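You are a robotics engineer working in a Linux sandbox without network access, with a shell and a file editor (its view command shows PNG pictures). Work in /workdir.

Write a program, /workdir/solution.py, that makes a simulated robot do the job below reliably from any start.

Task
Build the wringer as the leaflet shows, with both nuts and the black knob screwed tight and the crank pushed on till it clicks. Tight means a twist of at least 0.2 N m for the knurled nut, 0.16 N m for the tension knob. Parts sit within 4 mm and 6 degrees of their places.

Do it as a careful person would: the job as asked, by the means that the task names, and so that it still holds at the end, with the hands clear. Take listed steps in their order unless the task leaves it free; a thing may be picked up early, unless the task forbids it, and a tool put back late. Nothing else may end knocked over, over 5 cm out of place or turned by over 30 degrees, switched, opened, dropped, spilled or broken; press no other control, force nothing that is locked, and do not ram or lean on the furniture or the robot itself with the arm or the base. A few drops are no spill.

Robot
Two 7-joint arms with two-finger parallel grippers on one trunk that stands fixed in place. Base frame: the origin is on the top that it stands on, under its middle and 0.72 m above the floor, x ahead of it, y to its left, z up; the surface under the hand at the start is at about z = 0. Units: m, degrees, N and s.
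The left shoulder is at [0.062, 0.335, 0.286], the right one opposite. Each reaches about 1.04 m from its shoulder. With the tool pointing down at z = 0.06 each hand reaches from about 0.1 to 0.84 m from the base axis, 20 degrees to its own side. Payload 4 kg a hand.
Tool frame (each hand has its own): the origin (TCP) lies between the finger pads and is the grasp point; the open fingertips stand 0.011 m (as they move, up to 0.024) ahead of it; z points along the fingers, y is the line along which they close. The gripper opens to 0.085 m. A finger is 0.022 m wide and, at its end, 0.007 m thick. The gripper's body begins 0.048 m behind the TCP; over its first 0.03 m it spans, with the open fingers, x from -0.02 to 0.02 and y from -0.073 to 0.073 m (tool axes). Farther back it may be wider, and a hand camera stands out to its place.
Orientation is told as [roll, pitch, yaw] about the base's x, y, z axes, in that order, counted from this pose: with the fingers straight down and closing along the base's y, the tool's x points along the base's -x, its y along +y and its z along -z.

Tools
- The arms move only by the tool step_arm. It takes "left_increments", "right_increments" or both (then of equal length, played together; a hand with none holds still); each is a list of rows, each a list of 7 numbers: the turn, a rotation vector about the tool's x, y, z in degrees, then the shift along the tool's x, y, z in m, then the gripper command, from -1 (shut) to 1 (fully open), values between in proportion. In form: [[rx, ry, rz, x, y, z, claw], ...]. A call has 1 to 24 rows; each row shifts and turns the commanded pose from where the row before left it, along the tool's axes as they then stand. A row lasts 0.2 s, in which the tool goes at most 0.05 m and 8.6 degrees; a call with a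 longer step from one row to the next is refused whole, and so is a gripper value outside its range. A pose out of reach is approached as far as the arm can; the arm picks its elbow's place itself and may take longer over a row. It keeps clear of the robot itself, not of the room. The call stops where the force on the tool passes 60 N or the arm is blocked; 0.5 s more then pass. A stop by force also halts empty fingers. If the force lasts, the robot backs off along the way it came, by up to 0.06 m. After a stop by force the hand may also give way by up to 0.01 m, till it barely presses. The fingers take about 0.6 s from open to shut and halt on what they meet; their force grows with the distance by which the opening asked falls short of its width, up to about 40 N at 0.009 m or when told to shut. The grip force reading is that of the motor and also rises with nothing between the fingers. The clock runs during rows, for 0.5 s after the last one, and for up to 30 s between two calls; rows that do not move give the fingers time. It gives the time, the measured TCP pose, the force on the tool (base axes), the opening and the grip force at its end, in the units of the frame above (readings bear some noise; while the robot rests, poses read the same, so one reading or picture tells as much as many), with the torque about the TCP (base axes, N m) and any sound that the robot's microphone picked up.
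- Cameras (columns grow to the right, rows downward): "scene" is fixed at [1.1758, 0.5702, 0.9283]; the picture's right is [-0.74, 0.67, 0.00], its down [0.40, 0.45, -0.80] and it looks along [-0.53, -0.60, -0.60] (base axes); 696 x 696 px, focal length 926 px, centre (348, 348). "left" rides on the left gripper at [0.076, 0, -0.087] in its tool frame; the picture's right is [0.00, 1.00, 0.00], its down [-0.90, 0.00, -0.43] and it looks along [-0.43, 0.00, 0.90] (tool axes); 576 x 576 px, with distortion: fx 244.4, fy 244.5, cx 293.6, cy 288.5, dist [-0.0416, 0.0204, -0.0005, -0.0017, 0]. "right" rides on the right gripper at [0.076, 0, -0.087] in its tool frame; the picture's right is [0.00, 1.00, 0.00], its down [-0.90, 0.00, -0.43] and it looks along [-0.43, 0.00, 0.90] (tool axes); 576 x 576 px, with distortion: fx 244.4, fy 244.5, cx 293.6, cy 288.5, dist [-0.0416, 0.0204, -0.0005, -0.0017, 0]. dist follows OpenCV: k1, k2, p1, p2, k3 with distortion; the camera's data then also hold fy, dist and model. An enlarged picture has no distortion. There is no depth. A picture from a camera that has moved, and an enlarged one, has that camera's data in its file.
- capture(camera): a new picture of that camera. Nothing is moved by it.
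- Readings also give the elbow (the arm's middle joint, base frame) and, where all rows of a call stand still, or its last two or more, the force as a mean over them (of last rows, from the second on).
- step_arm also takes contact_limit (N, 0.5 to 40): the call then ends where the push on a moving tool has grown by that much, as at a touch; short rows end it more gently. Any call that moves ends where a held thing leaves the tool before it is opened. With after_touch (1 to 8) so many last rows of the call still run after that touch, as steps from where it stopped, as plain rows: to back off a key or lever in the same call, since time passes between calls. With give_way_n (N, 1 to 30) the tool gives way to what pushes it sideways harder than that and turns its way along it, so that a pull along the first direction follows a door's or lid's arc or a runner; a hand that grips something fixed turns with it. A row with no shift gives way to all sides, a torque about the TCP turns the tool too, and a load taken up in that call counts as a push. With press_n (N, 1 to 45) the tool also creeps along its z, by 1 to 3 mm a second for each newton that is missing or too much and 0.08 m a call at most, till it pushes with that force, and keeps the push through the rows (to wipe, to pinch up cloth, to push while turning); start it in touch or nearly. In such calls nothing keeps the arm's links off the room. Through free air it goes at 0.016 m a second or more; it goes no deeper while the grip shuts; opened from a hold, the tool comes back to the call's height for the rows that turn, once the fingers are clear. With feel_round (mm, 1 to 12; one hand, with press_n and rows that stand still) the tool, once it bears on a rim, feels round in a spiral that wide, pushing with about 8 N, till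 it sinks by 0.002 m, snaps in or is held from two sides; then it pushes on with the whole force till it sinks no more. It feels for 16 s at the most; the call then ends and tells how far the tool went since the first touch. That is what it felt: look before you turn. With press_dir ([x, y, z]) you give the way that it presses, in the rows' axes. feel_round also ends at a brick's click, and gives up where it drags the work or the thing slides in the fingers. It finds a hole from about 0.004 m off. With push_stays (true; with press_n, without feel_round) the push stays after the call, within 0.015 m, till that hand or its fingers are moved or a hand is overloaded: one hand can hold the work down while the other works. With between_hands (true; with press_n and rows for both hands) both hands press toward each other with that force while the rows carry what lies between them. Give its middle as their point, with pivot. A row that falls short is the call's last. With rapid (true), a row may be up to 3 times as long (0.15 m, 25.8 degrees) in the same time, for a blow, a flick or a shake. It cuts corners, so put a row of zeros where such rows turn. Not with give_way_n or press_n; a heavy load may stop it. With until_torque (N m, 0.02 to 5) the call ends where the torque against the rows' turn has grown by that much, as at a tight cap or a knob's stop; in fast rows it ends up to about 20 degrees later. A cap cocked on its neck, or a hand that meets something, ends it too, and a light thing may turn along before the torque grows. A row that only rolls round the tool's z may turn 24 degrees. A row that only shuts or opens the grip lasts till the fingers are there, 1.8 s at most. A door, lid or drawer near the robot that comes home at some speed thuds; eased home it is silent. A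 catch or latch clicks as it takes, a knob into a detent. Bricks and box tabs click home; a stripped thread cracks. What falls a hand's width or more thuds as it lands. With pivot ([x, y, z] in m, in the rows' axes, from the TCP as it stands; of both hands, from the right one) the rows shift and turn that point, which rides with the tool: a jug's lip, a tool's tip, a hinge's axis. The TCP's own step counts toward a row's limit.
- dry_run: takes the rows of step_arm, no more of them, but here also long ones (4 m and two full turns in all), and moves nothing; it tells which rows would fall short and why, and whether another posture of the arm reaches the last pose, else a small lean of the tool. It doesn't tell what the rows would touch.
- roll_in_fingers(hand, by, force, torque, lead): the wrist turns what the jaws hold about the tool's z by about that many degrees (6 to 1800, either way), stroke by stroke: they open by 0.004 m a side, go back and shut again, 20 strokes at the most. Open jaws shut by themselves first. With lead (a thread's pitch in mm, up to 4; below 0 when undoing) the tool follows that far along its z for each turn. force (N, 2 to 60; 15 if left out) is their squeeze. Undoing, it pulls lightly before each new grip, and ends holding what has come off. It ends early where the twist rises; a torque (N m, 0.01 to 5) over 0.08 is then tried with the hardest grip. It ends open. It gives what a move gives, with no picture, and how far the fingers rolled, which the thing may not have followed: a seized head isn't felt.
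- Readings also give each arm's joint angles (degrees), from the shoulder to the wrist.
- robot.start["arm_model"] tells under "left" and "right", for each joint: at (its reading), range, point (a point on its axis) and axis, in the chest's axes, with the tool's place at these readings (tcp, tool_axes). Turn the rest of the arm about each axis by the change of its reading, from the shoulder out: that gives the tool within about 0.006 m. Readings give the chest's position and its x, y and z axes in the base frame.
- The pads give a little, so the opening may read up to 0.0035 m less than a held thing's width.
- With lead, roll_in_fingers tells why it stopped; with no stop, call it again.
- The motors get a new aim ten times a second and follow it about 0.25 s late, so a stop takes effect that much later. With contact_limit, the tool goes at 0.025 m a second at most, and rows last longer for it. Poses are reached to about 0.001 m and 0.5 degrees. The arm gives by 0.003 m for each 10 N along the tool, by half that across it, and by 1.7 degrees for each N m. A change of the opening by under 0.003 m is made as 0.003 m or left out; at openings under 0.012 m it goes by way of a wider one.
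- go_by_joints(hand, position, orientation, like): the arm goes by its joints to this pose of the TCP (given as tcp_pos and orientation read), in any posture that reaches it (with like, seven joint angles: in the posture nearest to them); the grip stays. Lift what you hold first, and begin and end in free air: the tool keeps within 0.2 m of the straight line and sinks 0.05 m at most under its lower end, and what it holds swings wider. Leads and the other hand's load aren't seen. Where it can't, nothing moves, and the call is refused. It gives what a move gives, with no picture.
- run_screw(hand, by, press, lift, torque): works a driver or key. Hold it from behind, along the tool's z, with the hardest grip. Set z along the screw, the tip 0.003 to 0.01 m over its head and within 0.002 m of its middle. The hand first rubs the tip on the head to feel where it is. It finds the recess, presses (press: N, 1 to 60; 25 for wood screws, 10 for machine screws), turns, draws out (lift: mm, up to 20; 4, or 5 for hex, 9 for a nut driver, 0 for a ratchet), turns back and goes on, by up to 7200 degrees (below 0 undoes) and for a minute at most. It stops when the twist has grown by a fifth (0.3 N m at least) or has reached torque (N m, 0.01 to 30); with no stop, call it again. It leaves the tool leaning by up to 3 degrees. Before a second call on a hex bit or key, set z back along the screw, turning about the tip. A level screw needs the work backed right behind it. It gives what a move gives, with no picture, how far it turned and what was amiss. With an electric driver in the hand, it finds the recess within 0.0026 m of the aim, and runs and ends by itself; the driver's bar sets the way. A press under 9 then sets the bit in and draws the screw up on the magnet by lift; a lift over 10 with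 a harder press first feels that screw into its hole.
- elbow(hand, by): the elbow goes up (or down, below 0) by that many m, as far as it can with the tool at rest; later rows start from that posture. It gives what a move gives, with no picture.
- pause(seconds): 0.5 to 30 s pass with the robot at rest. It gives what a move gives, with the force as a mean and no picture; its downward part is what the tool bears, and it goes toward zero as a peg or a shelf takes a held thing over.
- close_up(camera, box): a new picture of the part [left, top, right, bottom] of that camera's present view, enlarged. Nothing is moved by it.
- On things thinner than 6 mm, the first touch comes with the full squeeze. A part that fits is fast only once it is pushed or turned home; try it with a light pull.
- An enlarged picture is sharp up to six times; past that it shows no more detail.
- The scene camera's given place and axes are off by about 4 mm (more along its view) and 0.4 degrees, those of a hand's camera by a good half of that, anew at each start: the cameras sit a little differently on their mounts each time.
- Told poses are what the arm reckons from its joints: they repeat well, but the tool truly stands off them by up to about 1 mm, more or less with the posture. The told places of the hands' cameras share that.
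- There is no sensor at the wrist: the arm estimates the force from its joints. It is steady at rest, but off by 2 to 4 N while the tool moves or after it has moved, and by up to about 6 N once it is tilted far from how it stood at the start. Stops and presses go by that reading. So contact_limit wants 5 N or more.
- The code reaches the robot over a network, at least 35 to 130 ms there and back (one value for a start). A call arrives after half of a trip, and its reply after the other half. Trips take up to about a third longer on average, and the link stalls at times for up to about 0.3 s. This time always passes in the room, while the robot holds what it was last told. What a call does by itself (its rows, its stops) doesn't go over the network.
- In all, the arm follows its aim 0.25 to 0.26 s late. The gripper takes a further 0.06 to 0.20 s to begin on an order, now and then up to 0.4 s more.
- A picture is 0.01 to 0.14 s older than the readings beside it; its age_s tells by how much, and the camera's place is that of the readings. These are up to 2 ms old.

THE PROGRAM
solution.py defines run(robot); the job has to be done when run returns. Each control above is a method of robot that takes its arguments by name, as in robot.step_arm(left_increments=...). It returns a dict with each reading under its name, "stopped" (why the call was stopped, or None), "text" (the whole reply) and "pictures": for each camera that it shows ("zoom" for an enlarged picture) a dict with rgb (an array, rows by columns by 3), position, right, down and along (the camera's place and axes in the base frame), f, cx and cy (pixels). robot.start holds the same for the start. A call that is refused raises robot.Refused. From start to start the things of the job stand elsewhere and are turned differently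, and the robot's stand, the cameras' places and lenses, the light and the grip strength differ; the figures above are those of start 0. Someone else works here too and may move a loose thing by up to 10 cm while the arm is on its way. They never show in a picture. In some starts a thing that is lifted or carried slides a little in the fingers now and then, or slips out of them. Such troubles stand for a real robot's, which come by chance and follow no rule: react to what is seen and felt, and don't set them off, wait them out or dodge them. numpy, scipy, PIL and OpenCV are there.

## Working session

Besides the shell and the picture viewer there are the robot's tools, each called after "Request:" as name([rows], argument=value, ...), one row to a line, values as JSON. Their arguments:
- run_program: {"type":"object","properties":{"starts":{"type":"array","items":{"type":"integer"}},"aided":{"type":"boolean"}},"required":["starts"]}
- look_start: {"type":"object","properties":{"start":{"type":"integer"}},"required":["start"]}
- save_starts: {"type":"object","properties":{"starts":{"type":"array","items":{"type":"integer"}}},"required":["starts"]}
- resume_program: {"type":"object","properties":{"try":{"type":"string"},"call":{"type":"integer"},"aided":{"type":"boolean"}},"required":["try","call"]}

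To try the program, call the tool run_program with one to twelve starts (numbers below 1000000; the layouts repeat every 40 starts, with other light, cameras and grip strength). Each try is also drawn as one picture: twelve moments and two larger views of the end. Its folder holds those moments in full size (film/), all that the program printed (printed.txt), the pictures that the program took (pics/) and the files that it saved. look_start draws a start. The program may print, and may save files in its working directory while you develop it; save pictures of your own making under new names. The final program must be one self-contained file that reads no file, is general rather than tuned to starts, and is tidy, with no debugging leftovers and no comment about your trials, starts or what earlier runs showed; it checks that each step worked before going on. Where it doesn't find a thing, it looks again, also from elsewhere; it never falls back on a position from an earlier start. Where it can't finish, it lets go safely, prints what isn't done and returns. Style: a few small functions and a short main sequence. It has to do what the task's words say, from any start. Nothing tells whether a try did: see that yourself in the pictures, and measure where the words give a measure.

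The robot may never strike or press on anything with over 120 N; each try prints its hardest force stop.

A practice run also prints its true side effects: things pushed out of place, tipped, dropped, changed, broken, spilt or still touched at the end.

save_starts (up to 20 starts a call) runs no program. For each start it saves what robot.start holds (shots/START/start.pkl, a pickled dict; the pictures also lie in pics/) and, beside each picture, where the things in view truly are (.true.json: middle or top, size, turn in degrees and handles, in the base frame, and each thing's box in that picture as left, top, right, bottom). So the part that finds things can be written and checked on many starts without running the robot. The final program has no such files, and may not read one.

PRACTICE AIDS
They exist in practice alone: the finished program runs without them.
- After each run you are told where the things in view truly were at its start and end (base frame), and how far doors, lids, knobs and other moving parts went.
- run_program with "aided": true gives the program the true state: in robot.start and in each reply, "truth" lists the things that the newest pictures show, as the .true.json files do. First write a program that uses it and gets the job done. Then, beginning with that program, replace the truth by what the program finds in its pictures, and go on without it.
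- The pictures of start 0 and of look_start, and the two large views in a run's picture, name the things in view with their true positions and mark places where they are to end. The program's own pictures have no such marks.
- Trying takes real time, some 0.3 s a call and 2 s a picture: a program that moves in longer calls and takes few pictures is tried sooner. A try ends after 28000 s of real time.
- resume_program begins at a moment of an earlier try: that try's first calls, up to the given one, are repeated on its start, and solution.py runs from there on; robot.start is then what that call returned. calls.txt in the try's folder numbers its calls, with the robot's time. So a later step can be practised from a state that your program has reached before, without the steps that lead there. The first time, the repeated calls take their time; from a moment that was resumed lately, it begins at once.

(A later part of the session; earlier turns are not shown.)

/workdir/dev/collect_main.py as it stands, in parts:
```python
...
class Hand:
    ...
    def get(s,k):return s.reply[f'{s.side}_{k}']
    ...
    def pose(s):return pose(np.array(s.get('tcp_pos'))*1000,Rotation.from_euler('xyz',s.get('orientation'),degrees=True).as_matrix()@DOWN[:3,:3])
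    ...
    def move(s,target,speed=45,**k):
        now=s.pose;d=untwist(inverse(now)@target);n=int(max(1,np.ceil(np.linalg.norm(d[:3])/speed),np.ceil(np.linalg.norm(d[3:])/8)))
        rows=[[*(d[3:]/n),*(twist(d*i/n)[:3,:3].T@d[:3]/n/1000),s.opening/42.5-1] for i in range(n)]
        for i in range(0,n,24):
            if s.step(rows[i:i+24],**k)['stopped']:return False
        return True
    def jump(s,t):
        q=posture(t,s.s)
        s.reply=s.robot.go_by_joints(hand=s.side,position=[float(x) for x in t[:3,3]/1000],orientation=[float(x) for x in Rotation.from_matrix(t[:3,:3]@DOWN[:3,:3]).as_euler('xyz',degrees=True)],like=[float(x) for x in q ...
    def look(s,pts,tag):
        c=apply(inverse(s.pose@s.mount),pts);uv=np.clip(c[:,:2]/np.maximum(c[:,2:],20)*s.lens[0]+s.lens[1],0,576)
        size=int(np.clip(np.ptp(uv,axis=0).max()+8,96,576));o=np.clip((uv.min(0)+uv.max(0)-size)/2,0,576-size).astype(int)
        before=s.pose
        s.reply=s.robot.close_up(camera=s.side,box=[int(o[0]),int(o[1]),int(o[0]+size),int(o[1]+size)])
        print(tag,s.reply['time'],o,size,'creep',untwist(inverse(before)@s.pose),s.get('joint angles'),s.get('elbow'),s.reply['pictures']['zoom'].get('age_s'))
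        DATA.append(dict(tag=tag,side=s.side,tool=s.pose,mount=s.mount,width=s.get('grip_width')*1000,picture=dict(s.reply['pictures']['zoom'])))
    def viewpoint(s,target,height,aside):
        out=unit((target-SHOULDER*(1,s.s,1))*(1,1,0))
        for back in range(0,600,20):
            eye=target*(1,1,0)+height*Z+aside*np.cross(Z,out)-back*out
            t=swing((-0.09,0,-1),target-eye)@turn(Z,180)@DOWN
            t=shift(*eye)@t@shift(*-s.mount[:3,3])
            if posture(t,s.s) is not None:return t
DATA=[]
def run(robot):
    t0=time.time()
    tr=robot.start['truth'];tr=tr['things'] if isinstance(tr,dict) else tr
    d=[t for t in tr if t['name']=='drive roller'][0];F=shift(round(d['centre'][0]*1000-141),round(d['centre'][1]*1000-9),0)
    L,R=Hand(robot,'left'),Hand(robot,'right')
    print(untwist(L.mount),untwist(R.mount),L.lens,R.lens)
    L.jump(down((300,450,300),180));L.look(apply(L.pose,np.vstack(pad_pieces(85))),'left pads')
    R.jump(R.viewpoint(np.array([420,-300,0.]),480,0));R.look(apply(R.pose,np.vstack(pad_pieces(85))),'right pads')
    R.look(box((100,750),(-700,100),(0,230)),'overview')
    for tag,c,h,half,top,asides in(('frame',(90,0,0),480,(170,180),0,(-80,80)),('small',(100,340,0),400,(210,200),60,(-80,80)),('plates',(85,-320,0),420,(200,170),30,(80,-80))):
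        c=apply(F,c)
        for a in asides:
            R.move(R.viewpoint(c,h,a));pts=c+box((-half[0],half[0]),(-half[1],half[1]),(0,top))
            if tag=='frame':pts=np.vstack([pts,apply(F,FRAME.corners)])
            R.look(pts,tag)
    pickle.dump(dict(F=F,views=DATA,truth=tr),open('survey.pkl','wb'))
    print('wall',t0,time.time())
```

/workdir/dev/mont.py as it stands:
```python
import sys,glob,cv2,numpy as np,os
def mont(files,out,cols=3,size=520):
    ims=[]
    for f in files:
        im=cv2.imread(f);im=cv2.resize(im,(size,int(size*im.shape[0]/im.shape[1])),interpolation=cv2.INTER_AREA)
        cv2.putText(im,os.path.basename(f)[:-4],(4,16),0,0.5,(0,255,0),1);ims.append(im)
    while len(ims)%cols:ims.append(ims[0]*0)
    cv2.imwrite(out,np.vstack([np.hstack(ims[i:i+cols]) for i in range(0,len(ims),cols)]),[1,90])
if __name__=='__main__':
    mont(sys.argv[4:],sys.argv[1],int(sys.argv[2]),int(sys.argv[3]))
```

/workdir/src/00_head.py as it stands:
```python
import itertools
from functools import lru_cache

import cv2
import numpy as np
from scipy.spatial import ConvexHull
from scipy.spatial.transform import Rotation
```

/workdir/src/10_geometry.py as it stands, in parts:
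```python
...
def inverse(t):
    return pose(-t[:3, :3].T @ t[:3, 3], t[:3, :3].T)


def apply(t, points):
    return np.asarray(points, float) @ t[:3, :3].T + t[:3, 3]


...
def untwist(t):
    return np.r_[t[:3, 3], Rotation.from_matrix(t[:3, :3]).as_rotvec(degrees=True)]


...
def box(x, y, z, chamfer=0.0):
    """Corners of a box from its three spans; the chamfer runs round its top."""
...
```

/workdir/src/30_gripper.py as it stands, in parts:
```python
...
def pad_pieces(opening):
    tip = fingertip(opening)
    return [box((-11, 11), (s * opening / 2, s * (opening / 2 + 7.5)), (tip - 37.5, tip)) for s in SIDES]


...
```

Request:
run_program(starts=[0,1,2,3], aided=true)

```text
start 0: the program crashed; ended at 6 s after 2 calls; force stops 0; side effects: none; picture: runs/013_start0/film.png
truly, at the start (base frame, m): drip pan middle [0.379, 0.106, 0.02], turned -2.0 degrees; drive roller middle [0.491, -0.321, 0.03], turned 180.0 degrees; pressure roller middle [0.564, -0.33, 0.03], turned 180.0 degrees; bearing fork middle [0.4, -0.115, 0.039], turned 90.0 degrees; pressure block middle [0.48, -0.12, 0.032], turned 90.0 degrees; rubber buffer middle [0.578, -0.148, 0.017], turned 39.0 degrees; bearing fork middle [0.341, -0.119, 0.039], turned -105.0 degrees; pressure block middle [0.353, -0.065, 0.032], turned 17.0 degrees; rubber buffer middle [0.542, -0.078, 0.017], turned -110.0 degrees; pressure bar middle [0.435, -0.545, 0.021], turned 180.0 degrees; bridge plate middle [0.468, -0.776, 0.015], turned -177.0 degrees; feed board middle [0.435, -0.623, 0.021], turned 180.0 degrees; knurled nut middle [0.541, 0.113, 0.013], turned -2.0 degrees; knurled nut middle [0.607, -0.069, 0.009], turned 33.0 degrees; tension knob middle [0.53,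 0.032, 0.027], turned 97.0 degrees; crank middle [0.311, -0.044, 0.049], turned -180.0 degrees
truly, at the end (base frame, m): drip pan middle [0.379, 0.106, 0.02], turned -2.0 degrees; drive roller middle [0.491, -0.321, 0.03], turned 180.0 degrees; pressure roller middle [0.564, -0.33, 0.03], turned 180.0 degrees; bearing fork middle [0.4, -0.115, 0.039], turned 90.0 degrees; pressure block middle [0.48, -0.12, 0.032], turned 90.0 degrees; rubber buffer middle [0.578, -0.148, 0.017], turned 39.0 degrees; bearing fork middle [0.341, -0.119, 0.039], turned -105.0 degrees; pressure block middle [0.353, -0.065, 0.032], turned 17.0 degrees; rubber buffer middle [0.542, -0.078, 0.017], turned -110.0 degrees; pressure bar middle [0.435, -0.545, 0.021], turned 180.0 degrees; bridge plate middle [0.468, -0.776, 0.015], turned -177.0 degrees; feed board middle [0.435, -0.623, 0.021], turned 180.0 degrees; knurled nut middle [0.541, 0.113, 0.013], turned -2.0 degrees; knurled nut middle [0.607, -0.069, 0.009], turned 33.0 degrees; tension knob middle [0.53, 0.032, 0.027], turned 97.0 degrees; crank middle [0.311, -0.044, 0.049], turned -180.0 degrees
[ 74.7   0.9 -87.7 -20.1 -19.9  88.3] [ 75.6  -0.8 -87.3 -20.  -19.9  88.4] (244.4, array([293.6, 288.5])) (244.4, array([293.6, 288.5]))
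Traceback (most recent call last):
  File "solution.py", line 319, in run
    L.jump(down((300,450,300),180));L.look(apply(L.pose,np.vstack(pad_pieces(85))),'left pads')
                                    ~~~~~~^^^^^^^^^^^^^^^^^^^^^^^^^^^^^^^^^^^^^^^^^^^^^^^^^^^^^
  File "solution.py", line 303, in look
    print(tag,s.reply['time'],o,size,'creep',untwist(inverse(before)@s.pose),s.get('joint angles'),s.get('elbow'),s.reply['pictures']['zoom'].get('age_s'))
              ~~~~~~~^^^^^^^^
KeyError: 'time'

start 1: the program crashed; ended at 7 s after 2 calls; force stops 0; side effects: none; picture: runs/013_start1/film.png
truly, at the start (base frame, m): drip pan middle [0.335, 0.105, 0.021], turned -180.0 degrees; drive roller middle [0.441, -0.271, 0.03], turned 180.0 degrees; pressure roller middle [0.514, -0.28, 0.03], turned 180.0 degrees; bearing fork middle [0.269, -0.089, 0.039], turned -70.0 degrees; pressure block middle [0.396, -0.078, 0.032], turned -143.0 degrees; rubber buffer middle [0.543, -0.105, 0.017], turned -126.0 degrees; bearing fork middle [0.3, -0.029, 0.039], turned 7.0 degrees; pressure block middle [0.378, -0.006, 0.032], turned -120.0 degrees; rubber buffer middle [0.478, -0.03, 0.017], turned 63.0 degrees; pressure bar middle [0.385, -0.495, 0.021], turned -180.0 degrees; bridge plate middle [0.385, -0.665, 0.024], turned -180.0 degrees; feed board middle [0.385, -0.573, 0.021], turned -180.0 degrees; knurled nut middle [0.556, 0.027, 0.009], turned -6.0 degrees; knurled nut middle [0.553, 0.095, 0.011], turned 161.0 degrees; tension knob middle [0.491, 0.047, 0.027], turned 143.0 degrees; crank middle [0.261, 0.006, 0.049], turned -180.0 degrees
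truly, at the end (base frame, m): drip pan middle [0.335, 0.105, 0.021], turned -180.0 degrees; drive roller middle [0.441, -0.271, 0.03], turned 180.0 degrees; pressure roller middle [0.514, -0.28, 0.03], turned 180.0 degrees; bearing fork middle [0.269, -0.089, 0.039], turned -70.0 degrees; pressure block middle [0.396, -0.078, 0.032], turned -143.0 degrees; rubber buffer middle [0.543, -0.105, 0.017], turned -126.0 degrees; bearing fork middle [0.3, -0.029, 0.039], turned 7.0 degrees; pressure block middle [0.378, -0.006, 0.032], turned -120.0 degrees; rubber buffer middle [0.478, -0.03, 0.017], turned 63.0 degrees; pressure bar middle [0.385, -0.495, 0.021], turned -180.0 degrees; bridge plate middle [0.385, -0.665, 0.024], turned -180.0 degrees; feed board middle [0.385, -0.573, 0.021], turned -180.0 degrees; knurled nut middle [0.556, 0.027, 0.009], turned -6.0 degrees; knurled nut middle [0.553, 0.095, 0.011], turned 161.0 degrees; tension knob middle [0.491, 0.047, 0.027], turned 143.0 degrees; crank middle [0.261, 0.006, 0.049], turned -180.0 degrees
[ 74.8   1.3 -87.7 -20.  -20.1  88.2] [ 75.7  -1.  -87.2 -19.9 -20.1  88.2] (244.4, array([293.6, 288.5])) (244.4, array([293.6, 288.5]))
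Traceback (most recent call last):
  File "solution.py", line 319, in run
    L.jump(down((300,450,300),180));L.look(apply(L.pose,np.vstack(pad_pieces(85))),'left pads')
                                    ~~~~~~^^^^^^^^^^^^^^^^^^^^^^^^^^^^^^^^^^^^^^^^^^^^^^^^^^^^^
  File "solution.py", line 303, in look
    print(tag,s.reply['time'],o,size,'creep',untwist(inverse(before)@s.pose),s.get('joint angles'),s.get('elbow'),s.reply['pictures']['zoom'].get('age_s'))
              ~~~~~~~^^^^^^^^
KeyError: 'time'

start 2: the program crashed; ended at 6 s after 2 calls; force stops 0; side effects: none; picture: runs/013_start2/film.png
truly, at the start (base frame, m): drip pan middle [0.435, 0.005, 0.021], turned 180.0 degrees; drive roller middle [0.541, -0.371, 0.03], turned 180.0 degrees; pressure roller middle [0.614, -0.38, 0.03], turned 180.0 degrees; bearing fork middle [0.395, -0.194, 0.039], turned -131.0 degrees; pressure block middle [0.468, -0.168, 0.032], turned 160.0 degrees; rubber buffer middle [0.476, -0.109, 0.017], turned 21.0 degrees; bearing fork middle [0.415, -0.103, 0.039], turned 37.0 degrees; pressure block middle [0.634, -0.147, 0.032], turned 117.0 degrees; rubber buffer middle [0.656, -0.096, 0.012], turned -133.0 degrees; pressure bar middle [0.485, -0.595, 0.021], turned 180.0 degrees; bridge plate middle [0.485, -0.765, 0.024], turned 180.0 degrees; feed board middle [0.485, -0.673, 0.021], turned 180.0 degrees; knurled nut middle [0.34, -0.17, 0.017], turned -60.0 degrees; knurled nut middle [0.575, 0.007, 0.017], turned 90.0 degrees; tension knob middle [0.59, -0.066, 0.027], turned -30.0 degrees; crank middle [0.361, -0.094, 0.049], turned -180.0 degrees
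truly, at the end (base frame, m): drip pan middle [0.435, 0.005, 0.021], turned 180.0 degrees; drive roller middle [0.541, -0.371, 0.03], turned 180.0 degrees; pressure roller middle [0.614, -0.38, 0.03], turned 180.0 degrees; bearing fork middle [0.395, -0.194, 0.039], turned -131.0 degrees; pressure block middle [0.468, -0.168, 0.032], turned 160.0 degrees; rubber buffer middle [0.476, -0.109, 0.017], turned 21.0 degrees; bearing fork middle [0.415, -0.103, 0.039], turned 37.0 degrees; pressure block middle [0.634, -0.147, 0.032], turned 117.0 degrees; rubber buffer middle [0.656, -0.096, 0.012], turned -133.0 degrees; pressure bar middle [0.485, -0.595, 0.021], turned 180.0 degrees; bridge plate middle [0.485, -0.765, 0.024], turned 180.0 degrees; feed board middle [0.485, -0.673, 0.021], turned 180.0 degrees; knurled nut middle [0.34, -0.17, 0.017], turned -60.0 degrees; knurled nut middle [0.575, 0.007, 0.017], turned 90.0 degrees; tension knob middle [0.59, -0.066, 0.027], turned -30.0 degrees; crank middle [0.361, -0.094, 0.049], turned -180.0 degrees
[ 75.    1.3 -87.7 -19.9 -19.9  88.3] [ 75.5  -1.  -87.3 -19.8 -19.9  88.4] (244.4, array([293.6, 288.5])) (244.4, array([293.6, 288.5]))
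Traceback (most recent call last):
  File "solution.py", line 319, in run
    L.jump(down((300,450,300),180));L.look(apply(L.pose,np.vstack(pad_pieces(85))),'left pads')
                                    ~~~~~~^^^^^^^^^^^^^^^^^^^^^^^^^^^^^^^^^^^^^^^^^^^^^^^^^^^^^
  File "solution.py", line 303, in look
    print(tag,s.reply['time'],o,size,'creep',untwist(inverse(before)@s.pose),s.get('joint angles'),s.get('elbow'),s.reply['pictures']['zoom'].get('age_s'))
              ~~~~~~~^^^^^^^^
KeyError: 'time'

start 3: the program crashed; ended at 6 s after 2 calls; force stops 0; side effects: none; picture: runs/013_start3/film.png
truly, at the start (base frame, m): drip pan middle [0.385, 0.055, 0.021], turned 180.0 degrees; drive roller middle [0.491, -0.321, 0.03], turned 180.0 degrees; pressure roller middle [0.564, -0.33, 0.03], turned 180.0 degrees; bearing fork middle [0.4, -0.115, 0.039], turned 90.0 degrees; pressure block middle [0.48, -0.12, 0.032], turned 90.0 degrees; rubber buffer middle [0.537, -0.116, 0.017], turned 111.0 degrees; bearing fork middle [0.332, -0.128, 0.039], turned 89.0 degrees; pressure block middle [0.594, -0.073, 0.032], turned 38.0 degrees; rubber buffer middle [0.58, -0.162, 0.017], turned 170.0 degrees; pressure bar middle [0.435, -0.545, 0.021], turned 180.0 degrees; bridge plate middle [0.41, -0.742, 0.024], turned 171.0 degrees; feed board middle [0.435, -0.623, 0.021], turned 180.0 degrees; knurled nut middle [0.609, -0.002, 0.013], turned -87.0 degrees; knurled nut middle [0.537, 0.023, 0.017], turned -79.0 degrees; tension knob middle [0.448, -0.01, 0.026], turned 144.0 degrees; crank middle [0.311, -0.044, 0.049], turned -180.0 degrees
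truly, at the end (base frame, m): drip pan middle [0.385, 0.055, 0.021], turned 180.0 degrees; drive roller middle [0.491, -0.321, 0.03], turned 180.0 degrees; pressure roller middle [0.564, -0.33, 0.03], turned 180.0 degrees; bearing fork middle [0.4, -0.115, 0.039], turned 90.0 degrees; pressure block middle [0.48, -0.12, 0.032], turned 90.0 degrees; rubber buffer middle [0.537, -0.116, 0.017], turned 111.0 degrees; bearing fork middle [0.332, -0.128, 0.039], turned 89.0 degrees; pressure block middle [0.594, -0.073, 0.032], turned 38.0 degrees; rubber buffer middle [0.58, -0.162, 0.017], turned 170.0 degrees; pressure bar middle [0.435, -0.545, 0.021], turned 180.0 degrees; bridge plate middle [0.41, -0.742, 0.024], turned 171.0 degrees; feed board middle [0.435, -0.623, 0.021], turned 180.0 degrees; knurled nut middle [0.609, -0.002, 0.013], turned -87.0 degrees; knurled nut middle [0.537, 0.023, 0.017], turned -79.0 degrees; tension knob middle [0.448, -0.01, 0.026], turned 144.0 degrees; crank middle [0.311, -0.044, 0.049], turned -180.0 degrees
[ 74.8   1.1 -87.8 -19.9 -20.   88.4] [ 75.6  -0.8 -87.1 -19.9 -20.   88.4] (244.4, array([293.6, 288.5])) (244.4, array([293.6, 288.5]))
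Traceback (most recent call last):
  File "solution.py", line 319, in run
    L.jump(down((300,450,300),180));L.look(apply(L.pose,np.vstack(pad_pieces(85))),'left pads')
                                    ~~~~~~^^^^^^^^^^^^^^^^^^^^^^^^^^^^^^^^^^^^^^^^^^^^^^^^^^^^^
  File "solution.py", line 303, in look
    print(tag,s.reply['time'],o,size,'creep',untwist(inverse(before)@s.pose),s.get('joint angles'),s.get('elbow'),s.reply['pictures']['zoom'].get('age_s'))
              ~~~~~~~^^^^^^^^
KeyError: 'time'
```

```bash
cd /workdir; python3 - <<'EOF'
s=open('dev/collect_main.py').read()
a=s.index("        before=s.pose");b=s.index("    def viewpoint")
s=s[:a]+'''        r=s.robot.close_up(camera=s.side,box=[int(o[0]),int(o[1]),int(o[0]+size),int(o[1]+size)]);p=r['pictures']['zoom']
        cam=pose(np.array(p['position'])*1000,Rotation.from_matrix(np.c_[p['right'],p['down'],p['along']]).as_matrix())
        LOG.append(f"{tag} {s.reply['time']} {o} {size} mount {untwist(inverse(s.pose)@cam)} {s.get('joint angles')} {s.get('elbow')} {[k for k in r]} {[k for k in p]}")
        DATA.append(dict(tag=tag,side=s.side,tool=s.pose,mount=s.mount,width=s.get('grip_width')*1000,picture=dict(p)))
'''+s[b:]
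s=s.replace("DATA=[]","DATA=[];LOG=[]").replace("    print(untwist(L.mount),untwist(R.mount),L.lens,R.lens)\n","").replace("    print('wall',t0,time.time())","    print('wall',int(t0%10000),int(time.time()%10000));open('log.txt','w').write('\\n'.join(LOG))")
open('dev/collect_main.py','w').write(s)
EOF
cat src/00_head.py src/10_geometry.py src/20_parts.py src/30_gripper.py dev/collect_main.py > solution.py
```

```text
(no output)
```

Request:
run_program(starts=[0,12,19], aided=true)

```text
start 0: the program ran to its end; ended at 28 s after 17 calls; force stops 0; side effects: none; picture: runs/014_start0/film.png
truly, at the start (base frame, m): drip pan middle [0.379, 0.106, 0.02], turned -2.0 degrees; drive roller middle [0.491, -0.321, 0.03], turned 180.0 degrees; pressure roller middle [0.564, -0.33, 0.03], turned 180.0 degrees; bearing fork middle [0.4, -0.115, 0.039], turned 90.0 degrees; pressure block middle [0.48, -0.12, 0.032], turned 90.0 degrees; rubber buffer middle [0.578, -0.148, 0.017], turned 39.0 degrees; bearing fork middle [0.341, -0.119, 0.039], turned -105.0 degrees; pressure block middle [0.353, -0.065, 0.032], turned 17.0 degrees; rubber buffer middle [0.542, -0.078, 0.017], turned -110.0 degrees; pressure bar middle [0.435, -0.545, 0.021], turned 180.0 degrees; bridge plate middle [0.468, -0.776, 0.015], turned -177.0 degrees; feed board middle [0.435, -0.623, 0.021], turned 180.0 degrees; knurled nut middle [0.541, 0.113, 0.013], turned -2.0 degrees; knurled nut middle [0.607, -0.069, 0.009], turned 33.0 degrees; tension knob middle [0.53, 0.032, 0.027], turned 97.0 degrees; crank middle [0.311, -0.044, 0.049], turned -180.0 degrees
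truly, at the end (base frame, m): drip pan middle [0.379, 0.106, 0.02], turned -2.0 degrees; drive roller middle [0.491, -0.321, 0.03], turned 180.0 degrees; pressure roller middle [0.564, -0.33, 0.03], turned 180.0 degrees; bearing fork middle [0.4, -0.115, 0.039], turned 90.0 degrees; pressure block middle [0.48, -0.12, 0.032], turned 90.0 degrees; rubber buffer middle [0.578, -0.148, 0.017], turned 39.0 degrees; bearing fork middle [0.341, -0.119, 0.039], turned -105.0 degrees; pressure block middle [0.353, -0.065, 0.032], turned 17.0 degrees; rubber buffer middle [0.542, -0.078, 0.017], turned -110.0 degrees; pressure bar middle [0.435, -0.545, 0.021], turned 180.0 degrees; bridge plate middle [0.468, -0.776, 0.015], turned -177.0 degrees; feed board middle [0.435, -0.623, 0.021], turned 180.0 degrees; knurled nut middle [0.541, 0.113, 0.013], turned -2.0 degrees; knurled nut middle [0.607, -0.069, 0.009], turned 33.0 degrees; tension knob middle [0.53, 0.032, 0.027], turned 97.0 degrees; crank middle [0.311, -0.044, 0.049], turned -180.0 degrees
wall 425 446

start 12: the program ran to its end; ended at 27 s after 17 calls; force stops 0; side effects: none; picture: runs/014_start12/film.png
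truly, at the start (base frame, m): drip pan middle [0.435, 0.005, 0.021], turned 180.0 degrees; drive roller middle [0.541, -0.371, 0.03], turned 180.0 degrees; pressure roller middle [0.614, -0.38, 0.03], turned 180.0 degrees; bearing fork middle [0.627, -0.13, 0.039], turned -57.0 degrees; pressure block middle [0.517, -0.157, 0.032], turned -75.0 degrees; rubber buffer middle [0.436, -0.136, 0.017], turned 95.0 degrees; bearing fork middle [0.382, -0.178, 0.039], turned 151.0 degrees; pressure block middle [0.53, -0.115, 0.032], turned 90.0 degrees; rubber buffer middle [0.662, -0.186, 0.01], turned -91.0 degrees; pressure bar middle [0.485, -0.595, 0.021], turned 180.0 degrees; bridge plate middle [0.478, -0.821, 0.019], turned -164.0 degrees; feed board middle [0.485, -0.673, 0.021], turned 180.0 degrees; knurled nut middle [0.575, 0.06, 0.009], turned -76.0 degrees; knurled nut middle [0.653, -0.008, 0.012], turned -47.0 degrees; tension knob middle [0.553, -0.055, 0.036], turned 90.0 degrees; crank middle [0.361, -0.094, 0.049], turned -180.0 degrees
truly, at the end (base frame, m): drip pan middle [0.435, 0.005, 0.021], turned 180.0 degrees; drive roller middle [0.541, -0.371, 0.03], turned 180.0 degrees; pressure roller middle [0.614, -0.38, 0.03], turned 180.0 degrees; bearing fork middle [0.627, -0.13, 0.039], turned -57.0 degrees; pressure block middle [0.517, -0.157, 0.032], turned -75.0 degrees; rubber buffer middle [0.436, -0.136, 0.017], turned 95.0 degrees; bearing fork middle [0.382, -0.178, 0.039], turned 151.0 degrees; pressure block middle [0.53, -0.115, 0.032], turned 90.0 degrees; rubber buffer middle [0.662, -0.186, 0.01], turned -91.0 degrees; pressure bar middle [0.485, -0.595, 0.021], turned 180.0 degrees; bridge plate middle [0.478, -0.821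, 0.019], turned -164.0 degrees; feed board middle [0.485, -0.673, 0.021], turned 180.0 degrees; knurled nut middle [0.575, 0.06, 0.009], turned -76.0 degrees; knurled nut middle [0.653, -0.008, 0.012], turned -47.0 degrees; tension knob middle [0.553, -0.055, 0.036], turned 90.0 degrees; crank middle [0.361, -0.094, 0.049], turned -180.0 degrees
wall 425 445

start 19: the program ran to its end; ended at 28 s after 17 calls; force stops 0; side effects: none; picture: runs/014_start19/film.png
truly, at the start (base frame, m): drip pan middle [0.344, 0.113, 0.018], turned 178.0 degrees; drive roller middle [0.491, -0.321, 0.03], turned 180.0 degrees; pressure roller middle [0.564, -0.33, 0.03], turned 180.0 degrees; bearing fork middle [0.368, -0.078, 0.039], turned 170.0 degrees; pressure block middle [0.435, -0.092, 0.032], turned 178.0 degrees; rubber buffer middle [0.393, -0.139, 0.017], turned 95.0 degrees; bearing fork middle [0.325, -0.138, 0.039], turned 130.0 degrees; pressure block middle [0.634, -0.138, 0.011], turned -169.0 degrees; rubber buffer middle [0.535, -0.065, 0.017], turned 45.0 degrees; pressure bar middle [0.435, -0.545, 0.021], turned 180.0 degrees; bridge plate middle [0.439, -0.751, 0.022], turned 7.0 degrees; feed board middle [0.435, -0.623, 0.021], turned 180.0 degrees; knurled nut middle [0.572, 0.096, 0.017], turned -36.0 degrees; knurled nut middle [0.581, -0.033, 0.017], turned 38.0 degrees; tension knob middle [0.409, 0.03, 0.026], turned -79.0 degrees; crank middle [0.311, -0.044, 0.049], turned -180.0 degrees
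truly, at the end (base frame, m): drip pan middle [0.344, 0.113, 0.018], turned 178.0 degrees; drive roller middle [0.491, -0.321, 0.03], turned 180.0 degrees; pressure roller middle [0.564, -0.33, 0.03], turned 180.0 degrees; bearing fork middle [0.368, -0.078, 0.039], turned 170.0 degrees; pressure block middle [0.435, -0.092, 0.032], turned 178.0 degrees; rubber buffer middle [0.393, -0.139, 0.017], turned 95.0 degrees; bearing fork middle [0.325, -0.138, 0.039], turned 130.0 degrees; pressure block middle [0.634, -0.138, 0.011], turned -169.0 degrees; rubber buffer middle [0.535, -0.065, 0.017], turned 45.0 degrees; pressure bar middle [0.435, -0.545, 0.021], turned 180.0 degrees; bridge plate middle [0.439, -0.751, 0.022], turned 7.0 degrees; feed board middle [0.435, -0.623, 0.021], turned 180.0 degrees; knurled nut middle [0.572, 0.096, 0.017], turned -36.0 degrees; knurled nut middle [0.581, -0.033, 0.017], turned 38.0 degrees; tension knob middle [0.409, 0.03, 0.026], turned -79.0 degrees; crank middle [0.311, -0.044, 0.049], turned -180.0 degrees
wall 425 446
```

```bash
cd /workdir; ls runs/014_start0; cat runs/014_start0/log.txt
```

```text
calls.txt
film
film.png
log.txt
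pics
printed.txt
solution.py
survey.pkl
left pads 6.4 [138 219] 303 mount [ 74.8   1.2 -87.7 -19.9 -20.1  88.3] [-26.1, -4.3, 0.7, 112.0, 0.0, 72.2, 26.7] [0.0299, 0.321, 0.705] ['stopped', 'text', '1.86 times; it has an f, cx and cy of its own', 'truth', 'pictures'] ['position', 'right', 'down', 'along', 'f', 'cx', 'cy', 'age_s', 'rgb']
right pads 14.1 [144 223] 302 mount [ 75.6  -1.1 -87.  -20.  -20.   88.3] [6.3, -6.6, 0.1, 98.3, 0.8, 83.2, -6.4] [0.0131, -0.3412, 0.7039] ['stopped', 'text', '1.87 times; it has an f, cx and cy of its own', 'truth', 'pictures'] ['position', 'right', 'down', 'along', 'f', 'cx', 'cy', 'age_s', 'rgb']
overview 14.1 [0 0] 576 mount [ 75.6  -1.1 -86.9 -20.  -20.   88.3] [6.3, -6.6, 0.1, 98.3, 0.8, 83.2, -6.4] [0.0131, -0.3412, 0.7039] ['stopped', 'text', '0.98 times; it has an f, cx and cy of its own', 'truth', 'pictures'] ['position', 'right', 'down', 'along', 'f', 'cx', 'cy', 'age_s', 'rgb']
frame 16.2 [162  64] 254 mount [ 75.4  -0.9 -87.3 -19.9 -20.   88.3] [-4.5, -1.5, 17.3, 94.2, -10.5, 85.9, 21.8] [0.0511, -0.3353, 0.7069] ['stopped', 'text', '2.22 times; it has an f, cx and cy of its own', 'truth', 'pictures'] ['position', 'right', 'down', 'along', 'f', 'cx', 'cy', 'age_s', 'rgb']
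frame 18.3 [170  62] 261 mount [ 75.5  -0.8 -87.3 -19.9 -20.   88.4] [13.8, -0.9, -7.3, 93.7, 10.6, 85.9, -20.9] [0.054, -0.3372, 0.707] ['stopped', 'text', '2.16 times; it has an f, cx and cy of its own', 'truth', 'pictures'] ['position', 'right', 'down', 'along', 'f', 'cx', 'cy', 'age_s', 'rgb']
small 20.3 [89  0] 431 mount [ 75.6  -0.6 -87.6 -19.9 -20.1  88.3] [23.8, 20.6, -14.0, 80.7, -3.5, 76.4, -36.9] [0.196, -0.2761, 0.6802] ['stopped', 'text', '1.31 times; it has an f, cx and cy of its own', 'truth', 'pictures'] ['position', 'right', 'down', 'along', 'f', 'cx', 'cy', 'age_s', 'rgb']
small 22.3 [105   0] 356 mount [ 75.4  -1.  -86.8 -19.9 -20.   88.3] [54.9, 25.1, -13.0, 78.2, 20.7, 80.5, -69.8] [0.1662, -0.1882, 0.6671] ['stopped', 'text', '1.59 times; it has an f, cx and cy of its own', 'truth', 'pictures'] ['position', 'right', 'down', 'along', 'f', 'cx', 'cy', 'age_s', 'rgb']
plates 26.6 [125   0] 322 mount [ 75.5  -1.  -87.3 -19.9 -20.   88.3] [-13.6, 16.1, 25.8, 83.9, 0.8, 77.8, 38.7] [0.1749, -0.3639, 0.6889] ['stopped', 'text', '1.76 times; it has an f, cx and cy of its own', 'truth', 'pictures'] ['position', 'right', 'down', 'along', 'f', 'cx', 'cy', 'age_s', 'rgb']
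plates 27.9 [146  19] 310 mount [ 75.5  -0.7 -87.3 -20.  -20.   88.4] [-45.7, 21.8, 27.8, 80.9, -24.5, 84.6, 75.0] [0.167, -0.448, 0.6751] ['stopped', 'text', '1.82 times; it has an f, cx and cy of its own', 'truth', 'pictures'] ['position', 'right', 'down', 'along', 'f', 'cx', 'cy', 'age_s', 'rgb']
```

```bash
cd /workdir; python3 dev/mont.py /tmp/m.jpg 4 480 $(ls runs/014_start12/pics/*_zoom.png | tail -8)
```

```text
(no output)
```

View /tmp/m.jpg

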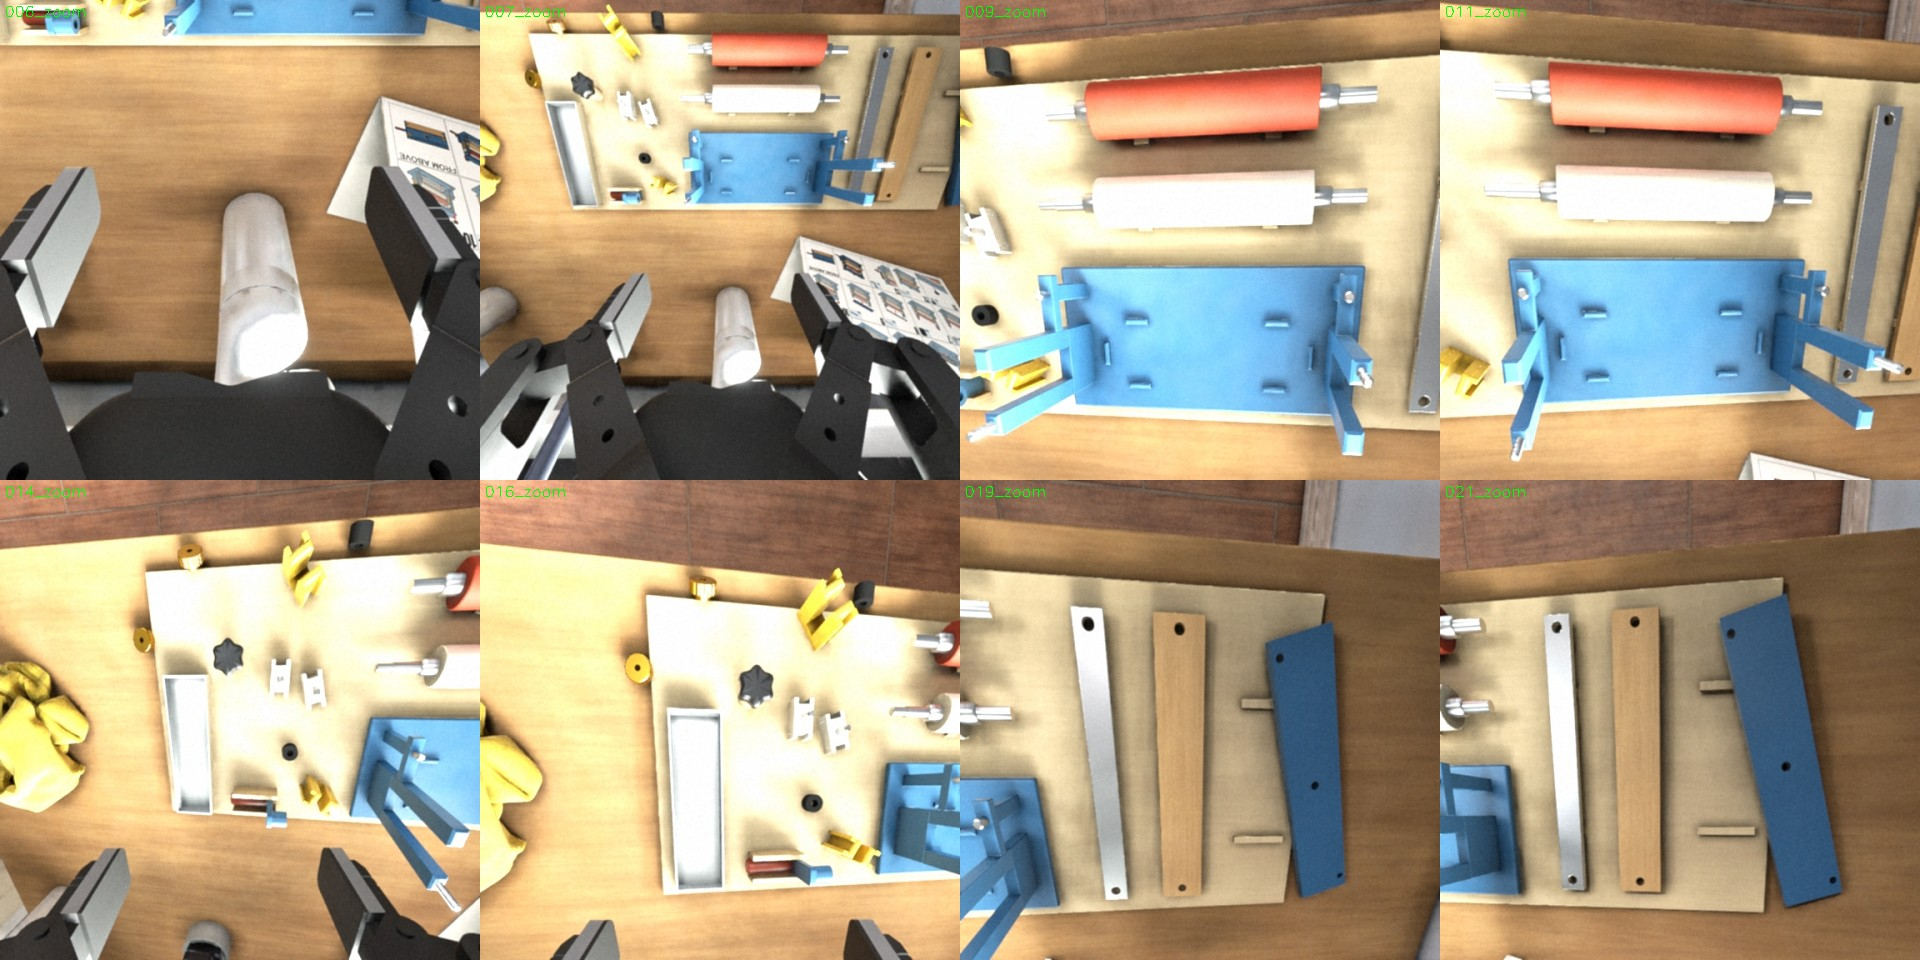

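```bash
cd /workdir; df -h . | tail -1; python3 - <<'EOF'
s=open('dev/collect_main.py').read()
a=s.index("    def look(");b=s.index("    def viewpoint")
s=s[:a]+'''    def look(s,pts,tag,n=1):
        c=apply(inverse(s.pose@s.mount),pts);uv=np.clip(c[:,:2]/np.maximum(c[:,2:],20)*s.lens[0]+s.lens[1],0,576)
        size=int(np.clip(np.ptp(uv,axis=0).max()+8,96*n,576))//n;o=np.clip((uv.min(0)+uv.max(0)-size*n)/2,0,576-size*n).astype(int)
        tiles=[]
        for i in range(n):
            for j in range(n):
                a=o+[j*size,i*size]
                p=dict(s.robot.close_up(camera=s.side,box=[int(a[0]),int(a[1]),int(a[0]+size),int(a[1]+size)])['pictures']['zoom']);p.pop('rgb');tiles.append(p)
        DATA.append(dict(tag=tag,side=s.side,tool=s.pose,mount=s.mount,width=s.get('grip_width')*1000,tiles=tiles))
'''+s[b:]
a=s.index("    R.jump(R.viewpoint")
s=s[:a]+'''    for tag,c,h,half,top,asides in(('frame',(420,-305,0),480,(220,250),0,(-80,80)),('small',apply(F,(100,340,0)),400,(200,190),40,(-60,80)),('plates',apply(F,(85,-330,0)),420,(190,180),30,(60,-80))):
        c=np.array(c,float)
        for a in asides:
            if tag=='frame' and a<0:R.jump(R.viewpoint(c,h,a));R.look(apply(R.pose,np.vstack(pad_pieces(85))),'right pads')
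            else:R.move(R.viewpoint(c,h,a))
            pts=c+box((-half[0],half[0]),(-half[1],half[1]),(0,top))
            if tag=='frame':pts=np.vstack([pts,box((250,400),(-450,-150),(0,225))])
            R.look(pts,tag,2)
    pickle.dump(dict(F=F,views=DATA,truth=tr),open('survey.pkl','wb'))
'''
open('dev/collect_main.py','w').write(s)
EOF
cat src/00_head.py src/10_geometry.py src/20_parts.py src/30_gripper.py dev/collect_main.py > solution.py
```

```text
/dev/vda        252G  1.8G   80G   3% /
```

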